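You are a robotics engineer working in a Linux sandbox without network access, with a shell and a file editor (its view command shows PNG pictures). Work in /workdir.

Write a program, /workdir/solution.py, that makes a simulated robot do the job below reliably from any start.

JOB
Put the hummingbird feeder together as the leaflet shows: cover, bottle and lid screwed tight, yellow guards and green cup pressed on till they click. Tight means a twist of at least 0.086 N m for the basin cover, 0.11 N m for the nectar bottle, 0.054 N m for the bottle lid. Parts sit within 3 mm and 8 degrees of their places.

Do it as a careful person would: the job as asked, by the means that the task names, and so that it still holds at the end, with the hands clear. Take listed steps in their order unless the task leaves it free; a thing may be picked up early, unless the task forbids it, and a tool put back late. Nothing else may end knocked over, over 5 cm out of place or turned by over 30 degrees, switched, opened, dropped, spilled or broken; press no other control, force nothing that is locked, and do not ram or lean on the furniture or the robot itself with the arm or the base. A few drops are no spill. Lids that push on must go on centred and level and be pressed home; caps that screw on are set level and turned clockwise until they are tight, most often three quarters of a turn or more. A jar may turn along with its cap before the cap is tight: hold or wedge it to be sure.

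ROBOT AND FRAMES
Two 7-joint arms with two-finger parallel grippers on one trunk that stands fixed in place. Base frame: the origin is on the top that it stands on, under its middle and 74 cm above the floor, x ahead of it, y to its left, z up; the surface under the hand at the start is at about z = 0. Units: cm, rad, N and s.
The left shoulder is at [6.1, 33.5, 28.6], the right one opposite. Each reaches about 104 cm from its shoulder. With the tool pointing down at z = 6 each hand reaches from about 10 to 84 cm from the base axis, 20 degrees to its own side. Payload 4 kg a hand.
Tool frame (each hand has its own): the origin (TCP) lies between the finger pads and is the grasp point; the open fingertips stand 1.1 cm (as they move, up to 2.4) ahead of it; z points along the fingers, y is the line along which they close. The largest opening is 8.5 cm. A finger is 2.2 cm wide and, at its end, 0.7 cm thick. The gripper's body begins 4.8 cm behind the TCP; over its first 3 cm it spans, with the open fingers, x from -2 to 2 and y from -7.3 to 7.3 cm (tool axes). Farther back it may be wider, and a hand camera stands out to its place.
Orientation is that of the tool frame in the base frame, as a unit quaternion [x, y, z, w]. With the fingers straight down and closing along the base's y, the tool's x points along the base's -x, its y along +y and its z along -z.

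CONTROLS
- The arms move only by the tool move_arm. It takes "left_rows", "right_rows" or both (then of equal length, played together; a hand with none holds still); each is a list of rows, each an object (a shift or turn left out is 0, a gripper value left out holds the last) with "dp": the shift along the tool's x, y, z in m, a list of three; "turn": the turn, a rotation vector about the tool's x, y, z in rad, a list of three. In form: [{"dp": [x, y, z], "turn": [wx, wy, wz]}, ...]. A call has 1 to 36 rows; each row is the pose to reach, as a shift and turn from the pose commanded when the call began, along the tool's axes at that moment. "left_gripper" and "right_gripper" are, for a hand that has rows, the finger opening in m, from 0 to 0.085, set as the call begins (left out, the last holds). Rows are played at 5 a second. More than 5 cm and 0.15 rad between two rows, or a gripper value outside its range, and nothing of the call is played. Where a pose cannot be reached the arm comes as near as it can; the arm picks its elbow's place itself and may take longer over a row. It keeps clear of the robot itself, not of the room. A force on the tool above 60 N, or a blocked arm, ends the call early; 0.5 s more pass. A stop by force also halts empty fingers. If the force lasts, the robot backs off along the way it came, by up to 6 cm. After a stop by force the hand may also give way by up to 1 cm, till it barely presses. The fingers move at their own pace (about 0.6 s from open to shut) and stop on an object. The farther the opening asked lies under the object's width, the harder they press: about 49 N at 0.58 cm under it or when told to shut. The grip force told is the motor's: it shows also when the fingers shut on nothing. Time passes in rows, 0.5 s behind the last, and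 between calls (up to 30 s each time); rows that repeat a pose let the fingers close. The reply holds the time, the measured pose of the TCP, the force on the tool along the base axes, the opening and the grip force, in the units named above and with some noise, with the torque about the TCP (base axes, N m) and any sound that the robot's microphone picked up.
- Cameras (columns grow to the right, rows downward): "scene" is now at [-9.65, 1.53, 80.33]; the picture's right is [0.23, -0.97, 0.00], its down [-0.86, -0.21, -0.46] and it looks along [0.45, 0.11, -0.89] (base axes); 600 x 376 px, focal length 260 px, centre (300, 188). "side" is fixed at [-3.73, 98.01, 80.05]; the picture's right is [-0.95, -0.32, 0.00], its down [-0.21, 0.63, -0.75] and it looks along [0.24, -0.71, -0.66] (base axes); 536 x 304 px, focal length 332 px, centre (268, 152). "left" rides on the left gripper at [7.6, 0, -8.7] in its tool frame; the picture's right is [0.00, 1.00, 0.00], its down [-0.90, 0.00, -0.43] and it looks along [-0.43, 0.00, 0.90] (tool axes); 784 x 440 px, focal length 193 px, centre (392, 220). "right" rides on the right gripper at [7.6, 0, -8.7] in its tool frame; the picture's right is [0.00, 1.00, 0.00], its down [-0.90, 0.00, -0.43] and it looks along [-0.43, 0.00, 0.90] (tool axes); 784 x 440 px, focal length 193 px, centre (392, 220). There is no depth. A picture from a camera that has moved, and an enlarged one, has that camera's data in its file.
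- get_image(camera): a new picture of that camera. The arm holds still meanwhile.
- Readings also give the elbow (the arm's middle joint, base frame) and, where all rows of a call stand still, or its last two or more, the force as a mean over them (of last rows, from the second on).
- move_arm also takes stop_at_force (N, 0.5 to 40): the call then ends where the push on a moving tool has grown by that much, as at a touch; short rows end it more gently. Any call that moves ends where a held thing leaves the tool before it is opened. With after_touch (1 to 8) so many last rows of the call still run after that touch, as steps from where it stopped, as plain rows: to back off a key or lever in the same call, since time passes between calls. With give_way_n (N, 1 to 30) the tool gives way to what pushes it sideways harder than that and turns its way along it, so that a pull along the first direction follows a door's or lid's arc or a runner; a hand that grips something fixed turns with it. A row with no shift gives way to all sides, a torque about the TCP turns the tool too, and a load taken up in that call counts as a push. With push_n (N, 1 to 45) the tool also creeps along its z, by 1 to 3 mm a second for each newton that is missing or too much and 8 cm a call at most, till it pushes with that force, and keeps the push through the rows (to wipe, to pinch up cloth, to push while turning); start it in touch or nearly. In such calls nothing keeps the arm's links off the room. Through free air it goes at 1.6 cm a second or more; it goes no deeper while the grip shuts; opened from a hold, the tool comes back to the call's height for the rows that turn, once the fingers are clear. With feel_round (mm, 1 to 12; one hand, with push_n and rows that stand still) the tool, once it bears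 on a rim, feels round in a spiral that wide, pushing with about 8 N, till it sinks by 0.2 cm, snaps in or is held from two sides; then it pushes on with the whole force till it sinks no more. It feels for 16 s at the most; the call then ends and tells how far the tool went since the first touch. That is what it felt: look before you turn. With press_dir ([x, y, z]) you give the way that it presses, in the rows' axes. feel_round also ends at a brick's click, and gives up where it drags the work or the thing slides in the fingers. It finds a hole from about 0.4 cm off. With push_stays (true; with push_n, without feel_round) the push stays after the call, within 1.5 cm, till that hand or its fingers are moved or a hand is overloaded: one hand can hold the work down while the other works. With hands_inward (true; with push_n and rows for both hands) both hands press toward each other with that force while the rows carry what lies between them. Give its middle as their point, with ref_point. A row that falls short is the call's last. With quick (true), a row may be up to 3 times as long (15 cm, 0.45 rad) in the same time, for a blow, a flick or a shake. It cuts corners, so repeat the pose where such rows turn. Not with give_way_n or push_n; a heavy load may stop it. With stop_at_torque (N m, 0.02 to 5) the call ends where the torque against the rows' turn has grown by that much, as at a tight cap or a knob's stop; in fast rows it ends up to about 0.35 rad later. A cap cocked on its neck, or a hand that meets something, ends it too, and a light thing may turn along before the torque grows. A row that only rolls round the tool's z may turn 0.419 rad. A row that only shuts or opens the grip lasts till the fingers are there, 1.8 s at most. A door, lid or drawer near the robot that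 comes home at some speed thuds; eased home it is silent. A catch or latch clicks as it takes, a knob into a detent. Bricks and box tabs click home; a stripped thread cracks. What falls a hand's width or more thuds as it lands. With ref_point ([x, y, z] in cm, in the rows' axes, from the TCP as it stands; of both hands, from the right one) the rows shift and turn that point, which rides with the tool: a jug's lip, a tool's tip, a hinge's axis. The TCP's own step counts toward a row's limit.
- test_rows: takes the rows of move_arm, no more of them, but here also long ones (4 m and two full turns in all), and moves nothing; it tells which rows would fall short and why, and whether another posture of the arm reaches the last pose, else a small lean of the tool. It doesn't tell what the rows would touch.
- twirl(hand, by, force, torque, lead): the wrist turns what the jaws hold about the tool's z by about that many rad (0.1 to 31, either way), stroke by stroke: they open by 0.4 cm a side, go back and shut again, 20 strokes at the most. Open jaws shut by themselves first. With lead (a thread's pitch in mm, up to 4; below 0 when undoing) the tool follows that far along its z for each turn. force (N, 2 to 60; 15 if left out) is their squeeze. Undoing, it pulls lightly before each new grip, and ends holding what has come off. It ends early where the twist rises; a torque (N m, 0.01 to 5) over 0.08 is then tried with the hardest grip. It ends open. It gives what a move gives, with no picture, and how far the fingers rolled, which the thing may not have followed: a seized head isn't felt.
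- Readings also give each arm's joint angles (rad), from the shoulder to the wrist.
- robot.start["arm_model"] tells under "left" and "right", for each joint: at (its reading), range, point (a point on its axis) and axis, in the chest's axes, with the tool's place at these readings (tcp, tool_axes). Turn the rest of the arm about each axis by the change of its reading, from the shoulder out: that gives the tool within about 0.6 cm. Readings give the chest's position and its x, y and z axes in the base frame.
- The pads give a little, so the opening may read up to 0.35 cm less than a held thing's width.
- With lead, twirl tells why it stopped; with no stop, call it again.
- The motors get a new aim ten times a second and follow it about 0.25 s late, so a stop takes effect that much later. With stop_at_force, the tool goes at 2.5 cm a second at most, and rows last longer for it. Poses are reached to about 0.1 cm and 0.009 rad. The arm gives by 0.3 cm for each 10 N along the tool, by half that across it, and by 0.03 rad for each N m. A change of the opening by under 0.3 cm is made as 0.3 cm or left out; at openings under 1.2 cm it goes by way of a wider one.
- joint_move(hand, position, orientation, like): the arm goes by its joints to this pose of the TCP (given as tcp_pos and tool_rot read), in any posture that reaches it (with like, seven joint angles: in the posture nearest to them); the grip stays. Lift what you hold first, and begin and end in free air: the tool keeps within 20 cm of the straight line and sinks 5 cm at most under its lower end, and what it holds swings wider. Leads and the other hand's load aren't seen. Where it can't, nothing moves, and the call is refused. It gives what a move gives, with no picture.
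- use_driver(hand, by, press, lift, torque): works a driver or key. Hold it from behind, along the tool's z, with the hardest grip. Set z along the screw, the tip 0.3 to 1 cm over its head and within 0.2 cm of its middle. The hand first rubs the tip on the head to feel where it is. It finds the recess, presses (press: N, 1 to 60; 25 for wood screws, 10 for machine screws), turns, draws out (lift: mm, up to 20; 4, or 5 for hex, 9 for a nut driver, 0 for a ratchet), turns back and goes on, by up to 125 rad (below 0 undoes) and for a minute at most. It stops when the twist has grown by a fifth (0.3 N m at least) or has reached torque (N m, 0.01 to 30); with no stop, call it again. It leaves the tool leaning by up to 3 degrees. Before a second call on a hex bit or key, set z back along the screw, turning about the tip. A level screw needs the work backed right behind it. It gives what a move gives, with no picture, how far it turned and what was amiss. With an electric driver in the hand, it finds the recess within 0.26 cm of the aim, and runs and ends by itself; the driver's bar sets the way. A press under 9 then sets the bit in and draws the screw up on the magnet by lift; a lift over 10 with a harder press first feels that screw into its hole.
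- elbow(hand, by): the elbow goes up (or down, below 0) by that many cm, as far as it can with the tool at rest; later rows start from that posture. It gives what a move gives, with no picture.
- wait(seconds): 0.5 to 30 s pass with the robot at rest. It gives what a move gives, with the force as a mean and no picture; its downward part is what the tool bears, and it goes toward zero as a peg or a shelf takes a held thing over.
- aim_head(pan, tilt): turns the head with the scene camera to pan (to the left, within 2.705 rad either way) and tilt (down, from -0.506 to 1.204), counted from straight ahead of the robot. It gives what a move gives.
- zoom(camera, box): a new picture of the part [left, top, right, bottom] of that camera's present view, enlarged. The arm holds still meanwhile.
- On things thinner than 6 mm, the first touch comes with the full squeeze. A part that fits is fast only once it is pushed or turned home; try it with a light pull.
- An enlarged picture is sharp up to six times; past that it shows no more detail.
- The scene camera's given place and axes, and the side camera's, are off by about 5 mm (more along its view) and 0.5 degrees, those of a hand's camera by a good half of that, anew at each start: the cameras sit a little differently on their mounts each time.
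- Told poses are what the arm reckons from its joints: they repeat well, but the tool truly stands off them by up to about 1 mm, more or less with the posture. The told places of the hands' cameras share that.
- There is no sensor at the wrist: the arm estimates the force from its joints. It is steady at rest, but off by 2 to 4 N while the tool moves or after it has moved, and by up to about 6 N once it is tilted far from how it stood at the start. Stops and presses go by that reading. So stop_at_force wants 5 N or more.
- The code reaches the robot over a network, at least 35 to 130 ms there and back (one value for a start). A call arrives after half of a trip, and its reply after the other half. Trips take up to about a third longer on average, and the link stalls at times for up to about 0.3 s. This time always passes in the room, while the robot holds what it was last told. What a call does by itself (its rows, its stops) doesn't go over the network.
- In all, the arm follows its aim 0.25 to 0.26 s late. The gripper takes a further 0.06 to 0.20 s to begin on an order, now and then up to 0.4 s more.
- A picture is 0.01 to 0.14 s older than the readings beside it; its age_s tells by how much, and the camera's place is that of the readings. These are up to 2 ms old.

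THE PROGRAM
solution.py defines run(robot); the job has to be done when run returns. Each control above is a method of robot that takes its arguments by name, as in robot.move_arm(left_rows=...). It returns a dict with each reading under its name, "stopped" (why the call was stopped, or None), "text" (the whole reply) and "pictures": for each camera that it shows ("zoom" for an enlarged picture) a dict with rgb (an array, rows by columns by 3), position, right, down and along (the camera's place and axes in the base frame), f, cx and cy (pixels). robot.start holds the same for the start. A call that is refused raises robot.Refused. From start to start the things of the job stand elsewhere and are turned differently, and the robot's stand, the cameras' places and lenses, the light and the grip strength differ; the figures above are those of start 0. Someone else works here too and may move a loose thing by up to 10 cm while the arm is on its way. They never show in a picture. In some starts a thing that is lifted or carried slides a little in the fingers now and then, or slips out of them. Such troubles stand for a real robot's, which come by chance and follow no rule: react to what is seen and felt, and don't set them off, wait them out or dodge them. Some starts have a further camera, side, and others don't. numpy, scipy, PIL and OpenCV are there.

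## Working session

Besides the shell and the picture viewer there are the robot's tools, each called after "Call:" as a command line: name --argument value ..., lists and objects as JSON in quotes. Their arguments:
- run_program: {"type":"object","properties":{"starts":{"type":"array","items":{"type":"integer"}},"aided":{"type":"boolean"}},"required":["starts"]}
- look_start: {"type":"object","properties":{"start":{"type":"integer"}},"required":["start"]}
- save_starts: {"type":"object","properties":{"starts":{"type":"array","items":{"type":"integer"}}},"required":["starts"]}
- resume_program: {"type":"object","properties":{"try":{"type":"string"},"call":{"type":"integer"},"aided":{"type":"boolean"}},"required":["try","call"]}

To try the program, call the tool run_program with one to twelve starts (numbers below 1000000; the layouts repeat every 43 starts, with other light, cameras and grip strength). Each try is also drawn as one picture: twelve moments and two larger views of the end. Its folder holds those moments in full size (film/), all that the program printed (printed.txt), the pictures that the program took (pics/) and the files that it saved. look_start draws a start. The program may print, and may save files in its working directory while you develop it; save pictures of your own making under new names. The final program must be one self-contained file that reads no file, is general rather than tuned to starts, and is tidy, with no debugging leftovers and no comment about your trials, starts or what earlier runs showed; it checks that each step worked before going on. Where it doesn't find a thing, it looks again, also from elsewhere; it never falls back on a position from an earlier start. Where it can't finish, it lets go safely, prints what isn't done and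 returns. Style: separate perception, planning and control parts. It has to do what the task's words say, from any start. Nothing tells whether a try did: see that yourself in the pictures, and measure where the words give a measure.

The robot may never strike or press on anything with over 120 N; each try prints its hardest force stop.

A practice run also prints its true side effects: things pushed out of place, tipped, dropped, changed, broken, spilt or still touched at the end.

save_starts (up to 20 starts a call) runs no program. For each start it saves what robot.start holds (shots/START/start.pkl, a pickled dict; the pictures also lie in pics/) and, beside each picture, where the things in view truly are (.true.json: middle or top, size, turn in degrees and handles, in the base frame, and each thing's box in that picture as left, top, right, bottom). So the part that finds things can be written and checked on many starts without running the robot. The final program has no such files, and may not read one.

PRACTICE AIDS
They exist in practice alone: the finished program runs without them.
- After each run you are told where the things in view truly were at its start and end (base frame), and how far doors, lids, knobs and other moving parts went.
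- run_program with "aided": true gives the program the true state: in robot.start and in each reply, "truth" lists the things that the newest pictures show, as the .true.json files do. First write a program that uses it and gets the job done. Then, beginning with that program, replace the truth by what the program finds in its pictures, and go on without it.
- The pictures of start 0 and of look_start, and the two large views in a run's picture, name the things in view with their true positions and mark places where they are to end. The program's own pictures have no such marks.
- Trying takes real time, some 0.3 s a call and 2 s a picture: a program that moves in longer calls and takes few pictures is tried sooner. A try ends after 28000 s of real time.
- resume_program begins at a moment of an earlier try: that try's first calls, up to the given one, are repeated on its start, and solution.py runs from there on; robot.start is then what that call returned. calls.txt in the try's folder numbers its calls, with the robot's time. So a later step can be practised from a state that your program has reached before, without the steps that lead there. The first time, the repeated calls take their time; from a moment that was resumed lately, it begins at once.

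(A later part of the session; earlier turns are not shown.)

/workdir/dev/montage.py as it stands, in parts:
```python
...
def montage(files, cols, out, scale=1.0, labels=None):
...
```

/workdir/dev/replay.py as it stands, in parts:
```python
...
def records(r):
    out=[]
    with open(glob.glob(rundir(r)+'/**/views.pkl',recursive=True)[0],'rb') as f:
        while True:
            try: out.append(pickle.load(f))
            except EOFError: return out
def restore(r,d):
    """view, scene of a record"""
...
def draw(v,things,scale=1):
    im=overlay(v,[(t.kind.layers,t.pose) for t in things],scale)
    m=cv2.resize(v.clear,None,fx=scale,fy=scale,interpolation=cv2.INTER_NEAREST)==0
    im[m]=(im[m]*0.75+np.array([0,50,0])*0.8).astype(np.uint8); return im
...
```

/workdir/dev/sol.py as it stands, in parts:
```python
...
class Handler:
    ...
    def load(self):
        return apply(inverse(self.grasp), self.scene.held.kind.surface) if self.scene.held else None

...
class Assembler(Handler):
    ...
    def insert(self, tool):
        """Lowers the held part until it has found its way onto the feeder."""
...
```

```bash
cd /workdir && cat src/50*.py src/55*.py
```

```text
# ======================================================================================
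# Control: the link to the robot, the arms and the cameras
# ======================================================================================

class Trouble(Exception):
    """A step did not work out."""


class Link:
    """Calls the robot, and keeps its latest readings and a count of the clicks that it heard."""

    def __init__(self, robot):
        self.robot, self.readings = robot, dict(robot.start)
        self.clicks = 0

    def call(self, control, **arguments):
        try:
            reply = getattr(self.robot, control)(**arguments)
        except self.robot.Refused as refusal:
            raise Trouble(f"{control} was refused: {refusal}") from refusal
        self.readings.update(reply)
        self.clicks += any(line.startswith("heard") and ("snap" in line or "click" in line)
                           for line in reply["text"].splitlines())
        return reply


class Arm:
    """The motions of one arm."""

    def __init__(self, link, hand):
        self.link, self.hand = link, hand
        self.kinematics = Kinematics(link.readings["arm_model"][hand], shift(*link.readings["chest position"]))

    def reading(self, name):
        return np.array(self.link.readings[f"{self.hand}_{name}"], float)

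    @property
    def pose(self):
        pose = shift(*self.reading("tcp_pos"))
        pose[:3, :3] = Rotation.from_quat(self.reading("tool_rot")).as_matrix()
        return pose

    @property
    def joints(self):
        return self.reading("joint angles")

    @property
    def opening(self):
        return float(self.reading("grip_width"))

    def step_to(self, pose):
        """The shift and the turn from the tool to a pose, along the tool's axes."""
        way = inverse(self.pose) @ pose
        return np.append(way[:3, 3], rotation_vector(way))

    def play(self, steps, opening=None, **options):
        """Plays rows of (shift, turn) and tells whether they were stopped."""
        options[f"{self.hand}_rows"] = [{"dp": (step[:3] / 100).tolist(), "turn": step[3:].tolist()} for step in steps]
        if opening is not None:
            options[f"{self.hand}_gripper"] = float(np.clip(opening, 0, FULL_OPENING)) / 100
        return bool(self.link.call("move_arm", **options)["stopped"])

    def stay(self, rows, **options):
        return self.play(np.zeros((rows, 6)), **options)

    def glide(self, pose, pace=2.5, **options):
        """Goes straight to a pose, by about pace a row."""
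        step = self.step_to(pose)
        rows = min(36, 1 + int(max(norm(step[:3]) / pace, norm(step[3:]) / 0.13)))
        return self.play(np.outer(np.arange(1, rows + 1) / rows, step), **options)

    def feel_to(self, pose, pace=0.4, force=8.0):
        """Goes straight toward a pose until it touches something, and tells how far it fell short.
        The force reading is coarse, so a touch counts only if it repeats."""
        short = np.inf
        for _ in range(4):
            stopped = self.glide(pose, pace, stop_at_force=force)
            before, short = short, norm(self.step_to(pose)[:3])
            if not stopped or before - short < 0.15:
                break
        return short

    def settle(self, pose, lead):
        """Brings the point at lead ahead of the TCP finely into place. The joints stick a little,
        so each correction comes with a dwindling wobble."""
        self.glide(pose, 1.0)
        for attempt in range(10):
            step = self.step_to(pose)
            if norm((step[:3] + np.cross(step[3:], lead * UP))[:2]) < 0.035 + 0.003 * attempt * np.sqrt(lead):
                return
            wobble = [0.06 * (4 - i) * heading(2.1 * i + attempt) for i in range(5)]
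            self.play(step / 2 + np.pad(wobble, ((0, 0), (0, 3))))

    def roll(self, angle, pace, pause=0, **options):
        rows = 1 + int(abs(angle) / pace)
        angles = np.append(np.zeros(pause), np.arange(1, rows + 1) / rows * angle)
        return self.play(np.outer(angles, np.eye(6)[5]), **options)

    def swing(self, posture, pose=None):
        """Goes by the joints to a posture, or to a pose near it; in halves if the robot finds no way."""
        target = self.kinematics.forward(posture)[0][0] if pose is None else pose
        try:
            self.link.call("joint_move", hand=self.hand, position=target[:3, 3].tolist(), like=posture.tolist(),
                           orientation=Rotation.from_matrix(target[:3, :3]).as_quat().tolist())
        except Trouble:
            if np.abs(posture - self.joints).max() < 0.4:
                raise
            self.swing((self.joints + posture) / 2)
            self.swing(posture, pose)

    def grip(self, opening):
        if abs(opening - self.opening) > 0.3:
            self.stay(2 + int(abs(opening - self.opening) / 1.5), opening=opening)

    def ease_off(self):
        self.stay(3, push_n=3)


class Eyes:
    """Takes pictures, and makes views of them in which the robot and the leaflet are in the way."""

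    def __init__(self, link, arms, scene):
        self.link, self.arms, self.scene = link, arms, scene
        pictures = link.readings["pictures"]
        self.sizes = {camera: np.array(pictures[camera]["rgb"].shape[1::-1])
                      for camera in ("scene", *HANDS, "side") if camera in pictures}
        self.lenses = {hand: View(pictures[hand]).moved(inverse(arms[hand].pose)) for hand in HANDS}
        self.mounts = {}

    def zoom(self, camera, low, high):
        frame = [int(value) for value in (*low, *high)]
        return self.link.call("zoom", camera=camera, box=frame)["pictures"]["zoom"]

    def zoom_on(self, hand, points):
        """A picture from a hand that frames some points, given in the tool frame."""
        size, pixels = self.sizes[hand], self.lenses[hand].project(points)
        low = np.clip(pixels.min(axis=0), 0, size - 60)
        return self.zoom(hand, low, np.clip(pixels.max(axis=0), low + 60, size))

    def calibrate(self, hand):
        """Learns from its view of the open fingers where on the hand the camera really sits."""
        arm = self.arms[hand]
        if hand in self.mounts:
            return
        opening = arm.opening
        arm.grip(FULL_OPENING)
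        view = View(self.zoom_on(hand, np.vstack(pad_linings(FULL_OPENING + 1.5)) * (2, 1, 1)))
        offset = fit_pads(view, arm.pose, arm.opening)
        if offset is not None:
            self.mounts[hand] = apply(inverse(arm.pose), view.place)[0] - offset
        arm.grip(opening)

    def view_of(self, camera, picture):
        view, robot = View(picture), list(TRUNK[:3])
        for hand, arm in self.arms.items():
            robot += arm.kinematics.capsules(arm.joints)[:1 if hand == camera else None]
            if hand == camera:
                view.place = apply(arm.pose, self.mounts.get(hand, self.lenses[hand].place))[0]
                view.hide(gripper_pieces(arm.opening), arm.pose, 0.003 if hand in self.mounts else 0.03)
        view.hide([capsule_piece(*capsule) for capsule in robot])
        self.scene.hide_leaflet(view)
        return view

    def frame(self, hand, points):
        """A close view of some points."""
        return self.view_of(hand, self.zoom_on(hand, apply(inverse(self.arms[hand].pose), points)))

    def look(self, hand, middle, radius, height=3.0):
        """A close view of an upright cylinder of space."""
        return self.frame(hand, lathe((radius, 0), (radius, height), at=middle, sides=12))

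    def panorama(self, camera):
        """All that a camera sees, at twice its usual sharpness."""
        half = self.sizes[camera] // 2
        tiles = [[self.zoom(camera, half * (x, y), half * (x + 1, y + 1)) for x in (0, 1)] for y in (0, 1)]
        rgb = np.vstack([np.hstack([tile["rgb"] for tile in row]) for row in tiles])
        return self.view_of(camera, {**tiles[0][0], "rgb": rgb})


# ======================================================================================
# Control: finding, taking, carrying and setting down
# ======================================================================================

TABLE_REACH = 112.0
HEAD_AIMS = ((0.25, 1.1), (0.75, 0.95), (-0.3, 0.95))


class Handler:
    """Moves things about, one hand at a time; the other arm stays parked."""

    def __init__(self, link):
        self.link = link
        self.arms = {hand: Arm(link, hand) for hand in HANDS}
        self.scene = Scene([arm.kinematics.shoulder for arm in self.arms.values()])
        self.eyes = Eyes(link, self.arms, self.scene)
        self.planner = Planner(self.scene, self.arms)
        self.arm = self.arms[HANDS[0]]
        self.grasp, self.width = None, None

    @property
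    def load(self):
        return apply(inverse(self.grasp), self.scene.held.kind.surface) if self.scene.held else None

    def follow(self, arm, posture, pose=None):
        route = self.planner.route(arm.hand, posture, arm.opening, self.load)
        if route is None:
            raise Trouble(f"the {arm.hand} arm has no clear way")
        for via in route[:-1]:
            arm.swing(via)
        arm.swing(posture, pose)

    def park(self, *hands):
        for hand in hands:
            posture = self.planner.park_posture(hand)
            if np.abs(self.arms[hand].joints - posture).max() > 0.3:
                self.follow(self.arms[hand], posture)

    def use(self, hand):
        self.park(*[other for other in HANDS if other != hand])
        self.arm = self.arms[hand]

    def travel(self, pose):
        arm = self.arm
        step = arm.step_to(pose)
        if norm(step[:3]) < 2.5 and norm(step[3:]) < 0.3:
            arm.glide(pose)
        else:
            posture = self.planner.posture_for(arm.hand, pose, arm.opening, self.load)
            if posture is None:
                raise Trouble(f"the {arm.hand} arm has no room at its goal")
            self.follow(arm, posture, pose)
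        self.check_hold()
        if norm(arm.step_to(pose)[:3]) > 1:
            raise Trouble(f"the {arm.hand} arm was held up")

    def outlooks(self):
        """Sets of views of the table, from one place after another."""
        self.park(*HANDS)
        for number, (pan, tilt) in enumerate(HEAD_AIMS):
            self.link.call("aim_head", pan=pan, tilt=tilt)
            yield [self.eyes.panorama(camera) for camera in self.eyes.sizes if camera == "scene" or not number]
        for hand in HANDS:
            for bearing in np.radians([-70, -35, 0, 35, 70]):
                place = self.arms[hand].kinematics.shoulder * (1, 1, 0) + 36 * heading(bearing) + 32 * UP
                pose = pointing_down(place, bearing)
                if self.scene.outside(place) < 0 and self.planner.posture_for(hand, pose, FULL_OPENING) is not None:
                    self.use(hand)
                    self.travel(pose)
                    yield [self.eyes.panorama(hand)]

    def search(self):
        """Looks for the leaflet and for the parts whose places aren't known."""
        scene, earlier = self.scene, []
        for views in self.outlooks():
            if scene.leaflet is None:
                earlier += views
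                scene.leaflet = find_leaflet(earlier, TABLE_REACH)
            for view in views:
                scene.hide_leaflet(view)
                scene.seek(view.without(scene.mounted, 0.015), np.zeros(3), TABLE_REACH, [], margin=1.8)
            if not scene.mounted:
                scene.outline_area()
            if scene.leaflet is not None and not scene.missing():
                break

    def confirm(self, thing):
        """Looks at a thing from where the hand is, and around it if it has gone."""
        for radius in (thing.kind.radius + thing.kind.height / 2 + 6, 25):
            view = self.eyes.look(self.arm.hand, thing.middle * (1, 1, 0), radius)
            if thing in self.scene.update(view, thing.middle, radius, thing):
                return
        self.scene.things.remove(thing)
        raise Trouble(f"the {thing.kind.name} is not where it was")

    def visit(self, thing):
        """Takes a close look at a thing."""
        hand, pose = self.planner.viewpoint(thing.middle)
        self.use(hand)
        self.travel(pose)
        self.eyes.calibrate(hand)
        self.confirm(thing)

    def take(self, thing, choose):
        """Takes a thing by the move that choose plans, and returns that move."""
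        seen = False
        for _ in range(7):
            move = choose()
            if move is None:
                return None
            self.use(move.hand)
            hover = backed_off(thing.pose @ move.grasp, hover_height(thing))
            step = self.arm.step_to(hover)
            if seen and norm(step[:3]) < 2.2 and norm(step[3:]) < 0.3:
                self.close_on(thing, move.grasp)
                return move
            self.arm.grip(opening_for(thing.kind))
            self.travel(hover)
            self.eyes.calibrate(move.hand)
            self.confirm(thing)
            seen = True
        raise Trouble(f"the {thing.kind.name} doesn't stay in place")

    def close_on(self, thing, grasp):
        arm, kind, tool = self.arm, thing.kind, thing.pose @ grasp
        hover = backed_off(tool, hover_height(thing))
        arm.glide(hover)
        arm.feel_to(backed_off(tool, 1.6), 0.5, 12)
        if arm.feel_to(tool, 0.4, 10) > 0.35:
            arm.glide(hover)
            raise Trouble(f"the fingers met something on the way to the {kind.name}")
        self.squeeze(kind)
        if abs(arm.opening - kind.grip[2]) > 0.35:
            arm.grip(opening_for(kind))
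            arm.glide(hover)
            raise Trouble(f"the fingers missed the {kind.name}")
        across = 0.0 if kind.grip[0] else (inverse(arm.pose) @ thing.pose @ shift(z=kind.grip[1]))[1, 3]
        self.grasp = inverse(thing.pose) @ arm.pose @ shift(y=across)
        self.scene.held, self.width = thing, arm.opening
        arm.glide(hover, 1.2)
        self.check_hold()

    def squeeze(self, kind):
        """Shuts the fingers as hard as they go, or just enough on the soft seal."""
        self.arm.stay(6, opening=kind.grip[2] - (0.0 if kind is SEAL else 0.9))

    def check_hold(self):
        thing = self.scene.held
        if thing:
            thing.pose = self.arm.pose @ inverse(self.grasp)
            if self.arm.opening < self.width - 0.35:
                self.lose()

    def lose(self):
        thing, self.scene.held = self.scene.held, None
        self.scene.things.remove(thing)
        self.arm.grip(opening_for(thing.kind))
        self.scene.update(self.eyes.look(self.arm.hand, thing.middle * (1, 1, 0), 25), thing.middle, 25)
        raise Trouble(f"the {thing.kind.name} slipped out of the fingers")

    def check_grasp(self, view):
        """Refits the held thing between the fingers; tells whether it shows there."""
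        thing, tool = self.scene.held, self.arm.pose
        found = fit_held(view, thing.kind, tool, self.grasp, self.arm.opening)
        if found.score > FAIR_SCORE:
            thing.pose, self.grasp = found.pose, inverse(found.pose) @ tool
        return found.score > FAIR_SCORE

    def let_go(self, rise):
        """Opens the fingers and draws them off the held thing."""
        thing, self.scene.held = self.scene.held, None
        thing.pose = self.arm.pose @ inverse(self.grasp)
        self.arm.grip(4.5 if thing.kind is SEAL else opening_for(thing.kind))
        self.arm.glide(backed_off(self.arm.pose, rise), 1.2)

    def set_down(self, goal):
        """Sets the held thing down on the table in the goal pose."""
        arm, thing = self.arm, self.scene.held
        self.travel(backed_off(goal @ self.grasp, 5))
        view = self.eyes.look(arm.hand, goal[:3, 3], thing.kind.radius + 9, thing.kind.height + 5)
        self.check_grasp(view)
        self.scene.update(view, goal[:3, 3], 14)
        tool = goal @ self.grasp
        arm.glide(shift(z=4) @ tool)
        if arm.feel_to(shift(z=-0.2) @ tool) > 1.2:
            arm.glide(shift(z=5) @ tool)
            raise Trouble(f"something is in the way of the {thing.kind.name}")
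        self.let_go(hover_height(thing) + 1)
        thing.pose = goal
        self.confirm(thing)

    def put_away(self):
        """Sets down what the hand still holds, at a free spot."""
        thing = self.scene.held
        attitude = np.eye(4) if thing.upright else shift(z=thing.kind.rests[0][1] - thing.place[2]) @ thing.pose
        moves = self.planner.set_downs(thing, Move(self.arm.hand, self.grasp, 0.0), attitude)
        if not moves:
            raise Trouble(f"there is no room to put the {thing.kind.name} down")
        self.set_down(moves[0].goal)

    def fetch(self, thing):
        """Gets a thing upright into a hand that works on the feeder."""
        for _ in range(6):
            move = self.take(thing, lambda: self.planner.next_move(thing))
            if move is None:
                break
            if move.goal is None:
                return
            self.set_down(move.goal)
        raise Trouble(f"the {thing.kind.name} can't be brought to the feeder")
```

```bash
cd /workdir && cat src/60*.py; cat dev/log.py dev/replay.py dev/t_leaf.py dev/off.py dev/ed.py dev/show.sh
```

```text
# ======================================================================================
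# Control: putting the feeder together
# ======================================================================================

ATTEMPTS = 6
# With this push the basin holds on the table against well over the twist asked for.
SCREW_PUSH = {COVER: 15, BOTTLE: 15, LID: 12}
# The elbow swings out as the tool rolls, so a stroke goes only this far forward and back.
ROLL_SPAN = {1: 3.6, -1: 1.3}
TEST_STROKE = 0.65
PRESS_FORCES = (16, 22, 29, 36)


class Assembler(Handler):
    """Puts the parts onto the feeder and checks each."""

    def __init__(self, link):
        super().__init__(link)
        self.rolled = 0.0

    @property
    def underside(self):
        return (self.arm.pose @ inverse(self.grasp))[2, 3]

    def at_height(self, tool, height):
        return shift(z=height - (tool @ inverse(self.grasp))[2, 3]) @ tool

    def begin(self):
        for hand in HANDS:
            self.eyes.calibrate(hand)
        self.scene.outline_area(*[arm.reading(name) for arm in self.arms.values() for name in ("tcp_pos", "elbow")])
        self.park(*HANDS)
        self.scene.area = None
        self.search()

    def choose_loose(self, kind):
        if not self.scene.loose(kind):
            self.search()
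        if not self.scene.loose(kind):
            raise Trouble(f"the {kind.name} is nowhere to be seen")
        return min(self.scene.loose(kind), key=lambda thing: norm(thing.place - self.arm.pose[:3, 3]))

    def place_basin(self):
        basin = self.choose_loose(BASIN)
        move = self.take(basin, lambda: self.planner.clear_basin(basin))
        if move:
            self.set_down(move.goal)
        else:
            self.visit(basin)
        self.scene.mounted.append(basin)

    def look_at_feeder(self, radius=7.5):
        scene = self.scene
        return self.eyes.look(self.arm.hand, scene.site + 2 * UP, radius, 5)

    def line_up(self):
        """Brings the held part beside its seat, measures both in one picture, and returns the
        tool's pose with the part over the seat, at the table's level."""
        arm, scene = self.arm, self.scene
        thing = scene.held
        fitting = FITTINGS[thing.kind]
        for _ in range(4):
            tool = self.planner.delivery(arm.hand, thing, self.grasp, scene.seats(thing.kind), fitting, arm.opening)
            if tool is None:
                raise Trouble(f"the {thing.kind.name} can't be held over the feeder")
            seat = (tool @ inverse(self.grasp))[:3, 3]
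            self.travel(fitting.lookout(tool))
            self.sight_feeder()
            now = min(scene.seats(thing.kind), key=lambda place: norm(place - seat))
            if norm(now - seat) < 2:
                return over_seat(now, self.grasp, yaw_of(tool))
        raise Trouble("the feeder doesn't stay in place")

    def sight_feeder(self):
        """Measures the feeder and the held part beside it."""
        scene, thing, hand = self.scene, self.scene.held, self.arm.hand
        tower = scene.fitted(BOTTLE) + scene.fitted(LID)
        space = [lathe((9 if tower else 7, 1.5), (6, 6.5), at=scene.site)]
        view = self.eyes.frame(hand, np.vstack(space + [apply(t.pose, t.kind.surface) for t in tower + [thing]]))
        if not scene.track_feeder(view.without(tower + [thing], 0.01)):
            view = self.eyes.look(hand, scene.site, 22)
            if not scene.track_feeder(view.without([thing], 0.01)):
                raise Trouble("the feeder is not where it was")
        if tower and not scene.track_top(view.without([thing], 0.01)):
            raise Trouble(f"the top of the {tower[-1].kind.name} doesn't show")
        red = [t for t in scene.mounted if t.kind.layers[0][0] == thing.kind.layers[0][0] == "red"]
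        if not self.check_grasp(view.without(red, 0.004)):
            raise Trouble(f"the {thing.kind.name} doesn't show between the fingers")
        if tilt_of(self.grasp @ turn(x=np.pi)) > 0.06:
            raise Trouble(f"the {thing.kind.name} has tipped in the fingers")

    def insert(self, tool):
        """Lowers the held part until it has found its way onto the feeder."""
        arm, kind = self.arm, self.scene.held.kind
        fitting = FITTINGS[kind]
        arm.glide(self.at_height(tool, fitting.rim + LOOK_GAP))
        arm.settle(self.at_height(tool, fitting.rim + 0.35), inverse(self.grasp)[2, 3])
        if kind is SEAL:
            return self.slip_seal_on()
        arm.feel_to(self.at_height(arm.pose, fitting.landing), 0.2, 6)
        if self.underside > fitting.landing + 0.25:
            arm.stay(4, push_n=9, **({"feel_round": fitting.feel} if fitting.feel else {}))
            arm.ease_off()
        if self.underside > fitting.landing + 0.25:
            arm.glide(self.at_height(tool, fitting.rim + LOOK_GAP), 0.6)
            raise Trouble(f"the {kind.name} doesn't find its way onto the feeder")

    def slip_seal_on(self):
        """Rests the squeezed seal on the neck and lets it spring round as it goes down."""
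        arm = self.arm
        arm.glide(self.at_height(arm.pose, FITTINGS[SEAL].rim - 0.15), 0.25)
        arm.play(np.outer(0.07 * np.arange(1, 5), np.eye(6)[2]), opening=3.45)
        arm.feel_to(self.at_height(arm.pose, SEAL.seat + 0.45), 0.2, 5)
        if self.underside > SEAL.seat + 0.8:
            arm.stay(3, push_n=8, feel_round=2)
            arm.ease_off()

    def press_home(self, clicks):
        for force in PRESS_FORCES:
            if self.link.clicks == clicks:
                self.arm.stay(5, push_n=force)
        self.arm.ease_off()
        if self.link.clicks == clicks:
            raise Trouble(f"the {self.scene.held.kind.name} doesn't click")

    def roll_room(self, way):
        return min(self.arm.kinematics.roll_room(self.arm.joints, way), ROLL_SPAN[way] - way * self.rolled)

    def stroke(self, angle):
        """Screws the held part on by an angle, with a push that keeps the feeder on the table.
        Tells whether the twist stopped it."""
        arm, thing = self.arm, self.scene.held
        stopped = arm.roll(angle, 0.2, pause=2, push_n=SCREW_PUSH[thing.kind], stop_at_torque=0.8)
        arm.ease_off()
        self.rolled += angle
        thing.pose = arm.pose @ inverse(self.grasp)
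        return stopped

    def reach_back(self, angle):
        """Takes the part anew, turned back far enough for a stroke of up to that angle."""
        arm, thing = self.arm, self.scene.held
        arm.grip(opening_for(thing.kind))
        arm.glide(over_seat(thing.place, self.grasp @ shift(*inverse(self.grasp)[:2, 3]), yaw_of(arm.pose)))
        back = min(self.roll_room(-1), angle + 0.3 - self.roll_room(1))
        arm.roll(-back, 0.35)
        self.rolled -= back
        self.squeeze(thing.kind)
        self.grasp = inverse(thing.pose) @ arm.pose

    def ring_turn(self):
        return self.scene.track_ring(self.look_at_feeder(9.5).without([self.scene.held], 0.004))

    def screw_home(self):
        """Turns the held part until the whole feeder turns along against the table's friction."""
        kind = self.scene.held.kind
        left, self.rolled = FITTINGS[kind].thread, 0.0
        for _ in range(20):
            if self.roll_room(1) < np.clip(left, TEST_STROKE, 2):
                self.reach_back(max(left, 0) + 3 * TEST_STROKE)
            if left > 0.1:
                angle = min(left, self.roll_room(1))
                left = 0.0 if self.stroke(angle) else left - angle
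                continue
            before, stopped, after = self.ring_turn(), self.stroke(TEST_STROKE), self.ring_turn()
            if stopped or None not in (before, after) and after < -TEST_STROKE / 2:
                if self.underside > kind.seat + 0.25:
                    raise Trouble(f"the {kind.name} has jammed in its thread")
                return
        raise Trouble(f"the {kind.name} doesn't get tight")

    def mount(self, kind):
        scene, fitting = self.scene, FITTINGS[kind]
        if not scene.held:
            self.fetch(self.choose_loose(kind))
        thing, clicks = scene.held, self.link.clicks
        self.insert(self.line_up())
        if fitting.clicks:
            self.press_home(clicks)
        if fitting.thread:
            self.screw_home()
        self.let_go(4.5)
        thing.pose = standing(thing.place, yaw_of(thing.pose), kind.seat)
        self.inspect(thing)

    def inspect(self, thing):
        """Checks that a part sits in its place on the feeder, and takes it in."""
        scene, kind = self.scene, thing.kind
        view = self.look_at_feeder(9.5 if kind is RING else 7.5)
        if kind in (COVER, BOTTLE, LID):
            scene.add_to_feeder(thing)
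            scene.track_feeder(view.without(scene.fitted(BOTTLE) + scene.fitted(LID), 0.01), turned=True)
            return
        scene.track_feeder(view.without([thing] * (kind is not RING) + scene.fitted(BOTTLE) + scene.fitted(LID)))
        seat = min(scene.seats(kind), key=lambda place: norm(place - thing.place))
        found = fit_resting(view, kind, standing(seat, yaw_of(thing.pose), kind.seat), 0.5)
        thing.pose = found.pose
        if found.score < GOOD_SCORE or norm((found.place - seat)[:2]) > 0.3:
            scene.things.remove(thing)
            raise Trouble(f"the {kind.name} doesn't sit in its place")
        scene.add_to_feeder(thing)

    def persist(self, step, *arguments):
        """Tries a step again, with the hand emptied every other time, until it works."""
        for attempt in range(ATTEMPTS):
            try:
                if attempt % 2 == 0 and self.scene.held:
                    self.put_away()
                return step(*arguments)
            except Trouble as trouble:
                last = trouble
        raise last

    def withdraw(self):
        if self.scene.held:
            self.put_away()
        self.park(*HANDS)


def run(robot):
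    assembler = Assembler(Link(robot))
    try:
        assembler.persist(assembler.begin)
        assembler.persist(assembler.place_basin)
        for kind in FITTINGS:
            while len(assembler.scene.fitted(kind)) < kind.count:
                assembler.persist(assembler.mount, kind)
    except Trouble as trouble:
        undone = [kind.name for kind in FITTINGS if len(assembler.scene.fitted(kind)) < kind.count]
        print(f"Not done: {', '.join(undone)}; {trouble}.")
    try:
        assembler.persist(assembler.withdraw)
    except Trouble as trouble:
        print(f"The hands are not clear: {trouble}.")
# ---- dev logging (not part of the final program) ----
import time as _time, functools as _ft, traceback as _tb
np.set_printoptions(precision=2, suppress=True, linewidth=200)
_L = {'link': None, 'n': 0, 'depth': 0, 'inupd': 0}
def _say(*a):
    l = _L['link']
    print('%4d %6.1f' % (_L['n'], l.readings['t'] if l else 0), ' ' * _L['depth'], *a, flush=True)
def _truth(name, near):
    c = [t for t in _L['link'].readings.get('truth', []) if t['name'] == name]
    if not c: return ''
    t = min(c, key=lambda t: norm(np.array(t['centre'][:2]) - near[:2]))
    return 'TRUE %s y%s t%s z%s' % (t['centre'][:2], t['yaw'], t['tilt'], t['foot_top_z'])
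def _th(t): return '%s %s z%.2f y%.0f t%.1f s%.2f %s' % (t.kind.name.split()[-1], t.middle[:2], t.place[2], np.degrees(yaw_of(t.pose)), np.degrees(tilt_of(t.pose)), t.score, _truth(t.kind.name, t.middle))
def _fmt(v):
    if isinstance(v, Thing): return _th(v)
    if isinstance(v, Kind): return v.name
    if isinstance(v, Move): return 'Move(%s c%.1f lean%.0f goal %s)' % (v.hand, v.cost, np.degrees(lean_of(v.grasp)), None if v.goal is None else v.goal[:3, 3])
    if isinstance(v, np.ndarray) and v.shape == (4, 4): return 'P(%s y%.0f)' % (v[:3, 3], np.degrees(yaw_of(v)))
    if isinstance(v, (list, tuple)) and v and isinstance(v[0], Thing): return '\n        '.join([''] + [_th(t) for t in v])
    if isinstance(v, (View, Arm)) or callable(v): return ''
    if isinstance(v, float): return '%.2f' % v
    return str(v)
def _wrap(owner, name, pre=True, post=True, extra=None):
    f = getattr(owner, name) if owner else globals()[name]
    @_ft.wraps(f)
    def g(*a, **k):
        args = a[1:] if owner else a
        if pre: _say('>', name, *[_fmt(v) for v in args]); _L['depth'] += 1
        t0 = _time.process_time()
        if name == 'update': _L['inupd'] = 1
        if name.startswith('track'): _L['best'] = 0
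        try: r = f(*a, **k)
        except Trouble as e:
            if not getattr(e, 'said', 0): _say('!! TROUBLE', name, e); e.said = 1; _L.setdefault('troubles', []).append('%d %s' % (_L['n'], e))
            raise
        finally:
            if pre: _L['depth'] -= 1
            if name == 'update': _L['inupd'] = 0
        if name == 'fit_resting': _L['best'] = max(_L.get('best', 0), r.score)
        if post and not (name == 'seek' and (not r or _L['inupd'])): _say('<', name, _fmt(r), extra(a, r) if extra else '', '(%.1fs cpu)' % (_time.process_time() - t0) if _time.process_time() - t0 > 1 else '')
        return r
    setattr(owner, name, g) if owner else globals().__setitem__(name, g)
_call = Link.call
def _lcall(self, control, **k):
    _L['link'] = self; _L['n'] += 1
    try: r = _call(self, control, **k)
    except Trouble as e: _say('REFUSED', e); raise
    for h in HANDS:
        if h + '_rows' in k or (control == 'joint_move' and k['hand'] == h):
            o = {a.replace(h + '_', ''): round(b, 4) for a, b in k.items() if a not in (h + '_rows', 'position', 'orientation', 'like', 'hand')}
            skip = ('t:', 'left_', 'right_', 'chest', 'head', 'left joints allow', 'right joints allow')
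            s = ' | '.join(l for l in r['text'].split('\n') if l and not l.startswith(skip))
            _say('  .', h[0], 'J' if control == 'joint_move' else '%dr' % len(k[h + '_rows']), o or '', r[h + '_tcp_pos'], 'F', r[h + '_ft_force'], 'Tz', r[h + '_torque'][2], 'w', r[h + '_grip_width'], 'g', r[h + '_grasp_force'], 'q3,7', r[h + '_joint angles'][2], r[h + '_joint angles'][6], s[:170])
    return r
Link.call = _lcall
for _n in ('mount', 'fetch', 'set_down', 'put_away', 'search', 'visit', 'close_on', 'insert', 'press_home', 'screw_home', 'sight_feeder', 'confirm', 'lose'): _wrap(Assembler, _n, post=False)
_wrap(Assembler, 'inspect', extra=lambda a, r: _th(a[1]))
_wrap(Assembler, 'line_up')
_wrap(Scene, 'seek', pre=False)
_wrap(Scene, 'update', pre=False, extra=lambda a, r: 'missing %s' % [k.name for k in a[0].missing()])
_wrap(Scene, 'track_feeder', pre=False, extra=lambda a, r: _th((a[0].fitted(COVER) or a[0].mounted)[0]) + ' best %.2f' % _L['best'])
_wrap(Scene, 'track_top', pre=False, extra=lambda a, r: _th(a[0].mounted[-1]) + ' best %.2f' % _L['best'])
_wrap(None, 'fit_resting', pre=False, post=False)
_wrap(Scene, 'track_ring', pre=False, extra=lambda a, r: _th(a[0].fitted(RING)[0]) + ' best %.2f' % _L['best'])
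_wrap(Planner, 'next_move', pre=False); _wrap(Planner, 'clear_basin', pre=False)
_wrap(None, 'fit_held', pre=False, extra=lambda a, r: 'in tool %s was %s rot %s' % ((inverse(a[2]) @ r.pose)[:3, 3], inverse(a[3])[:3, 3], np.degrees(rotation_vector(inverse(a[2]) @ r.pose @ a[3]))))
_wrap(None, 'fit_pads', pre=False); _wrap(None, 'find_leaflet', pre=False)
import pickle as _pk
_L['zooms'] = 0; _L['views'] = 0
_zoom = Eyes.zoom
def _lzoom(self, *a): _L['zooms'] += 1; return _zoom(self, *a)
Eyes.zoom = _lzoom
_view_of = Eyes.view_of
def _lview(self, camera, picture):
    v = _view_of(self, camera, picture); sc = self.scene; A = _L['asm']
    d = dict(n=_L['n'], camera=camera, last_zoom=_L['zooms'], shape=v.clear.shape, place=v.place, axes=v.axes, focal=v.focal, centre=v.centre,
             clear=cv2.imencode('.png', v.clear)[1], things=[(t.kind.name, t.pose.copy(), t.score) for t in sc.things], mounted=[sc.things.index(t) for t in sc.mounted if t in sc.things],
             held=sc.things.index(sc.held) if sc.held else None, leaflet=sc.leaflet, area=sc.area, shoulders=sc.shoulders, grasp=A.grasp, mounts=self.mounts, width=A.width, hand=A.arm.hand,
             arms={h: (a.pose, a.joints, a.opening) for h, a in self.arms.items()}, truth=_L['link'].readings.get('truth'))
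    with open('views.pkl', 'ab') as f: _pk.dump(d, f)
    return v
Eyes.view_of = _lview
_init = Assembler.__init__
def _linit(self, link):
    _L['asm'] = self; _init(self, link)
    s = dict(link.readings); s['pictures'] = {c: {**p, 'rgb': p['rgb'].shape} for c, p in s['pictures'].items()}
    _pk.dump(s, open('start_small.pkl', 'wb'))
Assembler.__init__ = _linit
_run = run
def run(robot):
    try: _run(robot)
    except Exception: print(_tb.format_exc()[-1500:])
    print('\n'.join([' ' * 150] * 20)); print('TROUBLES', _L.get('troubles', [])[:12]); print('END calls', _L['n'], 't', _L['link'].readings['t'], 'mounted', len(_L['asm'].scene.mounted))
import sys; sys.path.insert(0,'dev')
from off import *
NAMES={k.name:k for k in KINDS}
def rundir(r):
    r,_,s=str(r).partition("_"); return glob.glob("runs/%03d_start%s"%(int(r),s or "*"))[0]
@__import__('functools').lru_cache(None)
def records(r):
    out=[]
    with open(glob.glob(rundir(r)+'/**/views.pkl',recursive=True)[0],'rb') as f:
        while True:
            try: out.append(pickle.load(f))
            except EOFError: return out
def restore(r,d):
    """view, scene of a record"""
    Z=sorted(glob.glob(rundir(r)+'/pics/*_zoom.png'),key=lambda f:int(f.split('/')[-1].split('_')[0])); k=d['last_zoom']+len(Z)-records(r)[-1]['last_zoom']
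    p=load(Z[k-1])
    if p['rgb'].shape[:2]!=d['shape']:
        t=[load(f)['rgb'] for f in Z[k-4:k]]; p['rgb']=np.vstack([np.hstack(t[:2]),np.hstack(t[2:])])
    v=View(p); v.place,v.axes,v.focal,v.centre=d['place'],d['axes'],d['focal'],d['centre']; v.clear=cv2.imdecode(d['clear'],0)
    sc=Scene(d['shoulders']); sc.things=[Thing(NAMES[n],P,s) for n,P,s in d['things']]; sc.mounted=[sc.things[i] for i in d['mounted']]
    sc.held=None if d['held'] is None else sc.things[d['held']]; sc.leaflet,sc.area=d['leaflet'],d['area']
    return v,sc
def at(r,n):
    d=[d for d in records(r) if d['n']<=n][-1]; return (*restore(r,d),d)
def draw(v,things,scale=1):
    im=overlay(v,[(t.kind.layers,t.pose) for t in things],scale)
    m=cv2.resize(v.clear,None,fx=scale,fy=scale,interpolation=cv2.INTER_NEAREST)==0
    im[m]=(im[m]*0.75+np.array([0,50,0])*0.8).astype(np.uint8); return im
if __name__=='__main__':
    r=sys.argv[1]; ims=[]; ns=[int(a) for a in sys.argv[4:]]
    for n in ns:
        v,sc,d=at(r,n); im=draw(v,sc.things); ims.append(cv2.resize(im,(784,int(784*im.shape[0]/im.shape[1])),interpolation=cv2.INTER_AREA))
    montage(ims,int(sys.argv[2]),'view/m.png',float(sys.argv[3]),labels=ns)
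import sys; sys.path.insert(0,'dev')
from off import *
import sol
from types import SimpleNamespace as NS
def handler(s):
    link=Link(NS(start=start(s))); return Handler(link)
if __name__=='__main__':
  lm=sol.leaflet_match; L={}
  for s in range(int(sys.argv[1]),int(sys.argv[2])):
    H=handler(s); out='%d'%s; t0=time.time()
    t=[t for t in truth(s) if t['name']=='leaflet']
    V=[H.eyes.view_of(c,H.link.readings['pictures'][c]) for c in H.eyes.sizes]
    for vs in (V,V[:3]):
        p=find_leaflet(vs,112)
        if p is None: out+=' | none'; continue
        out+=' | '+' '.join('%.2f'%lm(v,p[None,:3,3],yaw_of(p))[0] for v in vs)
        if t:
            T=standing(t[0]['centre'],np.radians(t[0]['yaw']+90))@shift(x=-9.65); e=inverse(T)@p
            out+=' err %.1f %d'%(norm(e[:2,3]),round(np.degrees(yaw_of(e))))
        else: out+=' at %s %d'%(p[:2,3].round(),round(np.degrees(yaw_of(p))))
        if len(vs)==4: L[s]=p; np.save('shots/%d/leaflet.npy'%s,p)
    print(out,'%.0fs'%(time.time()-t0),flush=True)
import sys,time,json,glob,pickle; sys.path.insert(0,'dev')
from sol import *; from pic import load; from layouts import truth; from montage import montage
def pose_of(r,h):
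    T=shift(*r[h+'_tcp_pos']); T[:3,:3]=Rotation.from_quat(r[h+'_tool_rot']).as_matrix(); return T
def campose(p):
    T=shift(*p['position']); T[:3,:3]=Rotation.from_matrix(np.column_stack([p['right'],p['down'],p['along']])).as_matrix(); return T
def start(s): return pickle.load(open(f'shots/{s}/start.pkl','rb'))
MOUNT=np.mean([inverse(pose_of(start(s),h))@campose(start(s)['pictures'][h]) for s in range(10) for h in HANDS],0)
def tool_of(p): return campose(p)@inverse(MOUNT)
def overlay(view,items,scale=1,gamma=0.7):
    im=np.uint8(255*(view.rgb[:,:,::-1]/255)**gamma).copy()
    im=cv2.resize(im,None,fx=scale,fy=scale,interpolation=cv2.INTER_CUBIC)
    for layers,pose in items:
        for tone,pieces in layers:
            P,N,s=view.outline(pieces,pose)
            for p in view.project(P): cv2.circle(im,tuple(np.int32(((p+.5)*scale-.5)*8)),6,(255,255,0),-1,shift=3)
    return im
def sub(f,a,b,n=1):
    f=f if '/' in f else [g for g in __import__('glob').glob('/workdir/src/%s*.py'%f)][0]
    s=open(f).read(); assert s.count(a)>=1,(f,a); assert n==0 or s.count(a)==1,('many',f,a); open(f,'w').write(s.replace(a,b))
#!/bin/bash
# show.sh run[_start] from to [width] : log lines of calls from..to
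r=${1%_*}; s='*'; [[ $1 == *_* ]] && s=${1#*_}
f=$(ls -d /workdir/runs/$(printf %03d $r)_start$s | head -1)/printed.txt
awk -v a=$2 -v b=$3 '{ if ($1 ~ /^[0-9]+$/) n=$1; if (n>=a && n<=b && NF) print }' $f | sed -E 's/  +/ /g; s/stopped in row/stop r/; s/the commanded pose is now the measured one//; s/\(left hand\)|\(right hand\)//; s/^ ?([0-9]+) [0-9.]+ /\1 /; s/'"'"'//g; s/stop_at_force/saf/; s/stop_at_torque/sat/; s/, /,/g; s/ q3,7 [-0-9.]+ [-0-9.]+//' | cut -c1-${4:-200}
```

```bash
cd /workdir; ls dev; python3 -c "
import json
d=json.load(open('shots/22/pics/000_scene.true.json')) if 0 else None
import glob; f=glob.glob('shots/22/**/*true.json',recursive=True); print(f)
d=json.load(open(f[0])); print(type(d)); 
for t in (d if isinstance(d,list) else d['things']): print({k:v for k,v in t.items() if k!='box'})
" | cut -c1-260
```

```text
_resume.py
build.sh
bundle.py
e_body.py
e_kin.py
e_pos.py
e_seal.py
e_top.py
e_top2.py
ed.py
last.sh
layouts.py
log.py
mkresume.py
montage.py
off.py
per.py
pic.py
replay.py
show.sh
sol.py
t_detect.py
t_leaf.py
t_plan.py
x_base.py
['shots/22/pics/000_side.true.json', 'shots/22/pics/000_scene.true.json', 'shots/22/pics/000_right.true.json', 'shots/22/pics/000_left.true.json']
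<class 'dict'>
{'name': 'feeder basin', 'centre': [67.7, 15.3, 1.7], 'size': [12.4, 12.4, 3.4], 'yaw': -47.0, 'tilt': 0, 'foot_top_z': [0.0, 3.4]}
{'name': 'perch ring', 'centre': [69.9, -5.8, 0.5], 'size': [17.4, 17.4, 1.0], 'yaw': 168.0, 'tilt': 0, 'foot_top_z': [0.0, 1.0]}
{'name': 'port flower', 'centre': [42.0, 13.9, 0.4], 'size': [3.0, 2.7, 0.8], 'yaw': -120.0, 'tilt': 0, 'foot_top_z': [0.0, 0.8]}
{'name': 'port flower', 'centre': [16.6, 4.0, 0.4], 'size': [3.0, 2.7, 0.8], 'yaw': 63.0, 'tilt': 0, 'foot_top_z': [0.0, 0.8]}
{'name': 'port flower', 'centre': [15.5, -20.0, 0.4], 'size': [3.0, 2.7, 0.8], 'yaw': 88.0, 'tilt': 0, 'foot_top_z': [0.0, 0.8]}
{'name': 'port flower', 'centre': [41.9, -26.3, 0.4], 'size': [3.0, 2.7, 0.8], 'yaw': 80.0, 'tilt': 0, 'foot_top_z': [0.0, 0.8]}
{'name': 'seal ring', 'centre': [31.5, -4.9, 1.5], 'size': [4.0, 4.0, 0.4], 'yaw': -148.0, 'tilt': 0, 'foot_top_z': [1.3, 1.7]}
{'name': 'basin cover', 'centre': [94.0, 0.9, 1.5], 'size': [12.3, 12.3, 2.9], 'yaw': 33.0, 'tilt': 0, 'foot_top_z': [0.0, 2.9]}
{'name': 'bee guard', 'centre': [34.5, -15.0, 0.7], 'size': [1.5, 1.5, 1.4], 'yaw': 70.0, 'tilt': 0, 'foot_top_z': [0.0, 1.4]}
{'name': 'bee guard', 'centre': [48.6, -11.9, 0.7], 'size': [1.5, 1.5, 1.4], 'yaw': 31.0, 'tilt': 0, 'foot_top_z': [0.0, 1.4]}
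{'name': 'bee guard', 'centre': [34.5, -22.9, 0.7], 'size': [1.5, 1.5, 1.4], 'yaw': -178.0, 'tilt': 0, 'foot_top_z': [0.0, 1.4]}
{'name': 'bee guard', 'centre': [27.1, 22.5, 0.7], 'size': [1.5, 1.5, 1.4], 'yaw': 72.0, 'tilt': 0, 'foot_top_z': [0.0, 1.4]}
{'name': 'nectar bottle', 'centre': [26.3, -22.1, 2.6], 'size': [5.2, 5.2, 12.5], 'yaw': -81.0, 'tilt': 90, 'foot_top_z': [0.0, 5.2]}
{'name': 'bottle lid', 'centre': [47.5, 1.4, 1.2], 'size': [6.0, 6.0, 2.4], 'yaw': -177.0, 'tilt': 0, 'foot_top_z': [0.0, 2.4]}
{'name': 'ant moat', 'centre': [12.0, -11.3, 2.4], 'size': [5.0, 5.0, 6.6], 'yaw': 134.0, 'tilt': 81, 'foot_top_z': [-0.6, 5.5]}
{'name': 'drying block', 'centre': [31.5, -4.9, 0.7], 'size': [6.0, 5.0, 1.3], 'yaw': -148.0, 'tilt': 0, 'foot_top_z': [0.0, 1.3]}
```

```bash
cd /workdir && cat > dev/t_pan.py <<'E'
import sys; sys.path.insert(0,'dev')
from replay import *
ims=[]
for r in sys.argv[1:]:
    for d in records(r)[:4]:
        v,sc=restore(r,d); im=draw(v,[]); ims.append(cv2.resize(im,(600,376),interpolation=cv2.INTER_AREA))
montage(ims,4,'view/m.png',0.8)
E
python3 dev/t_pan.py 50_1 50_5 50_22 50_34
```

```text
(no output)
```

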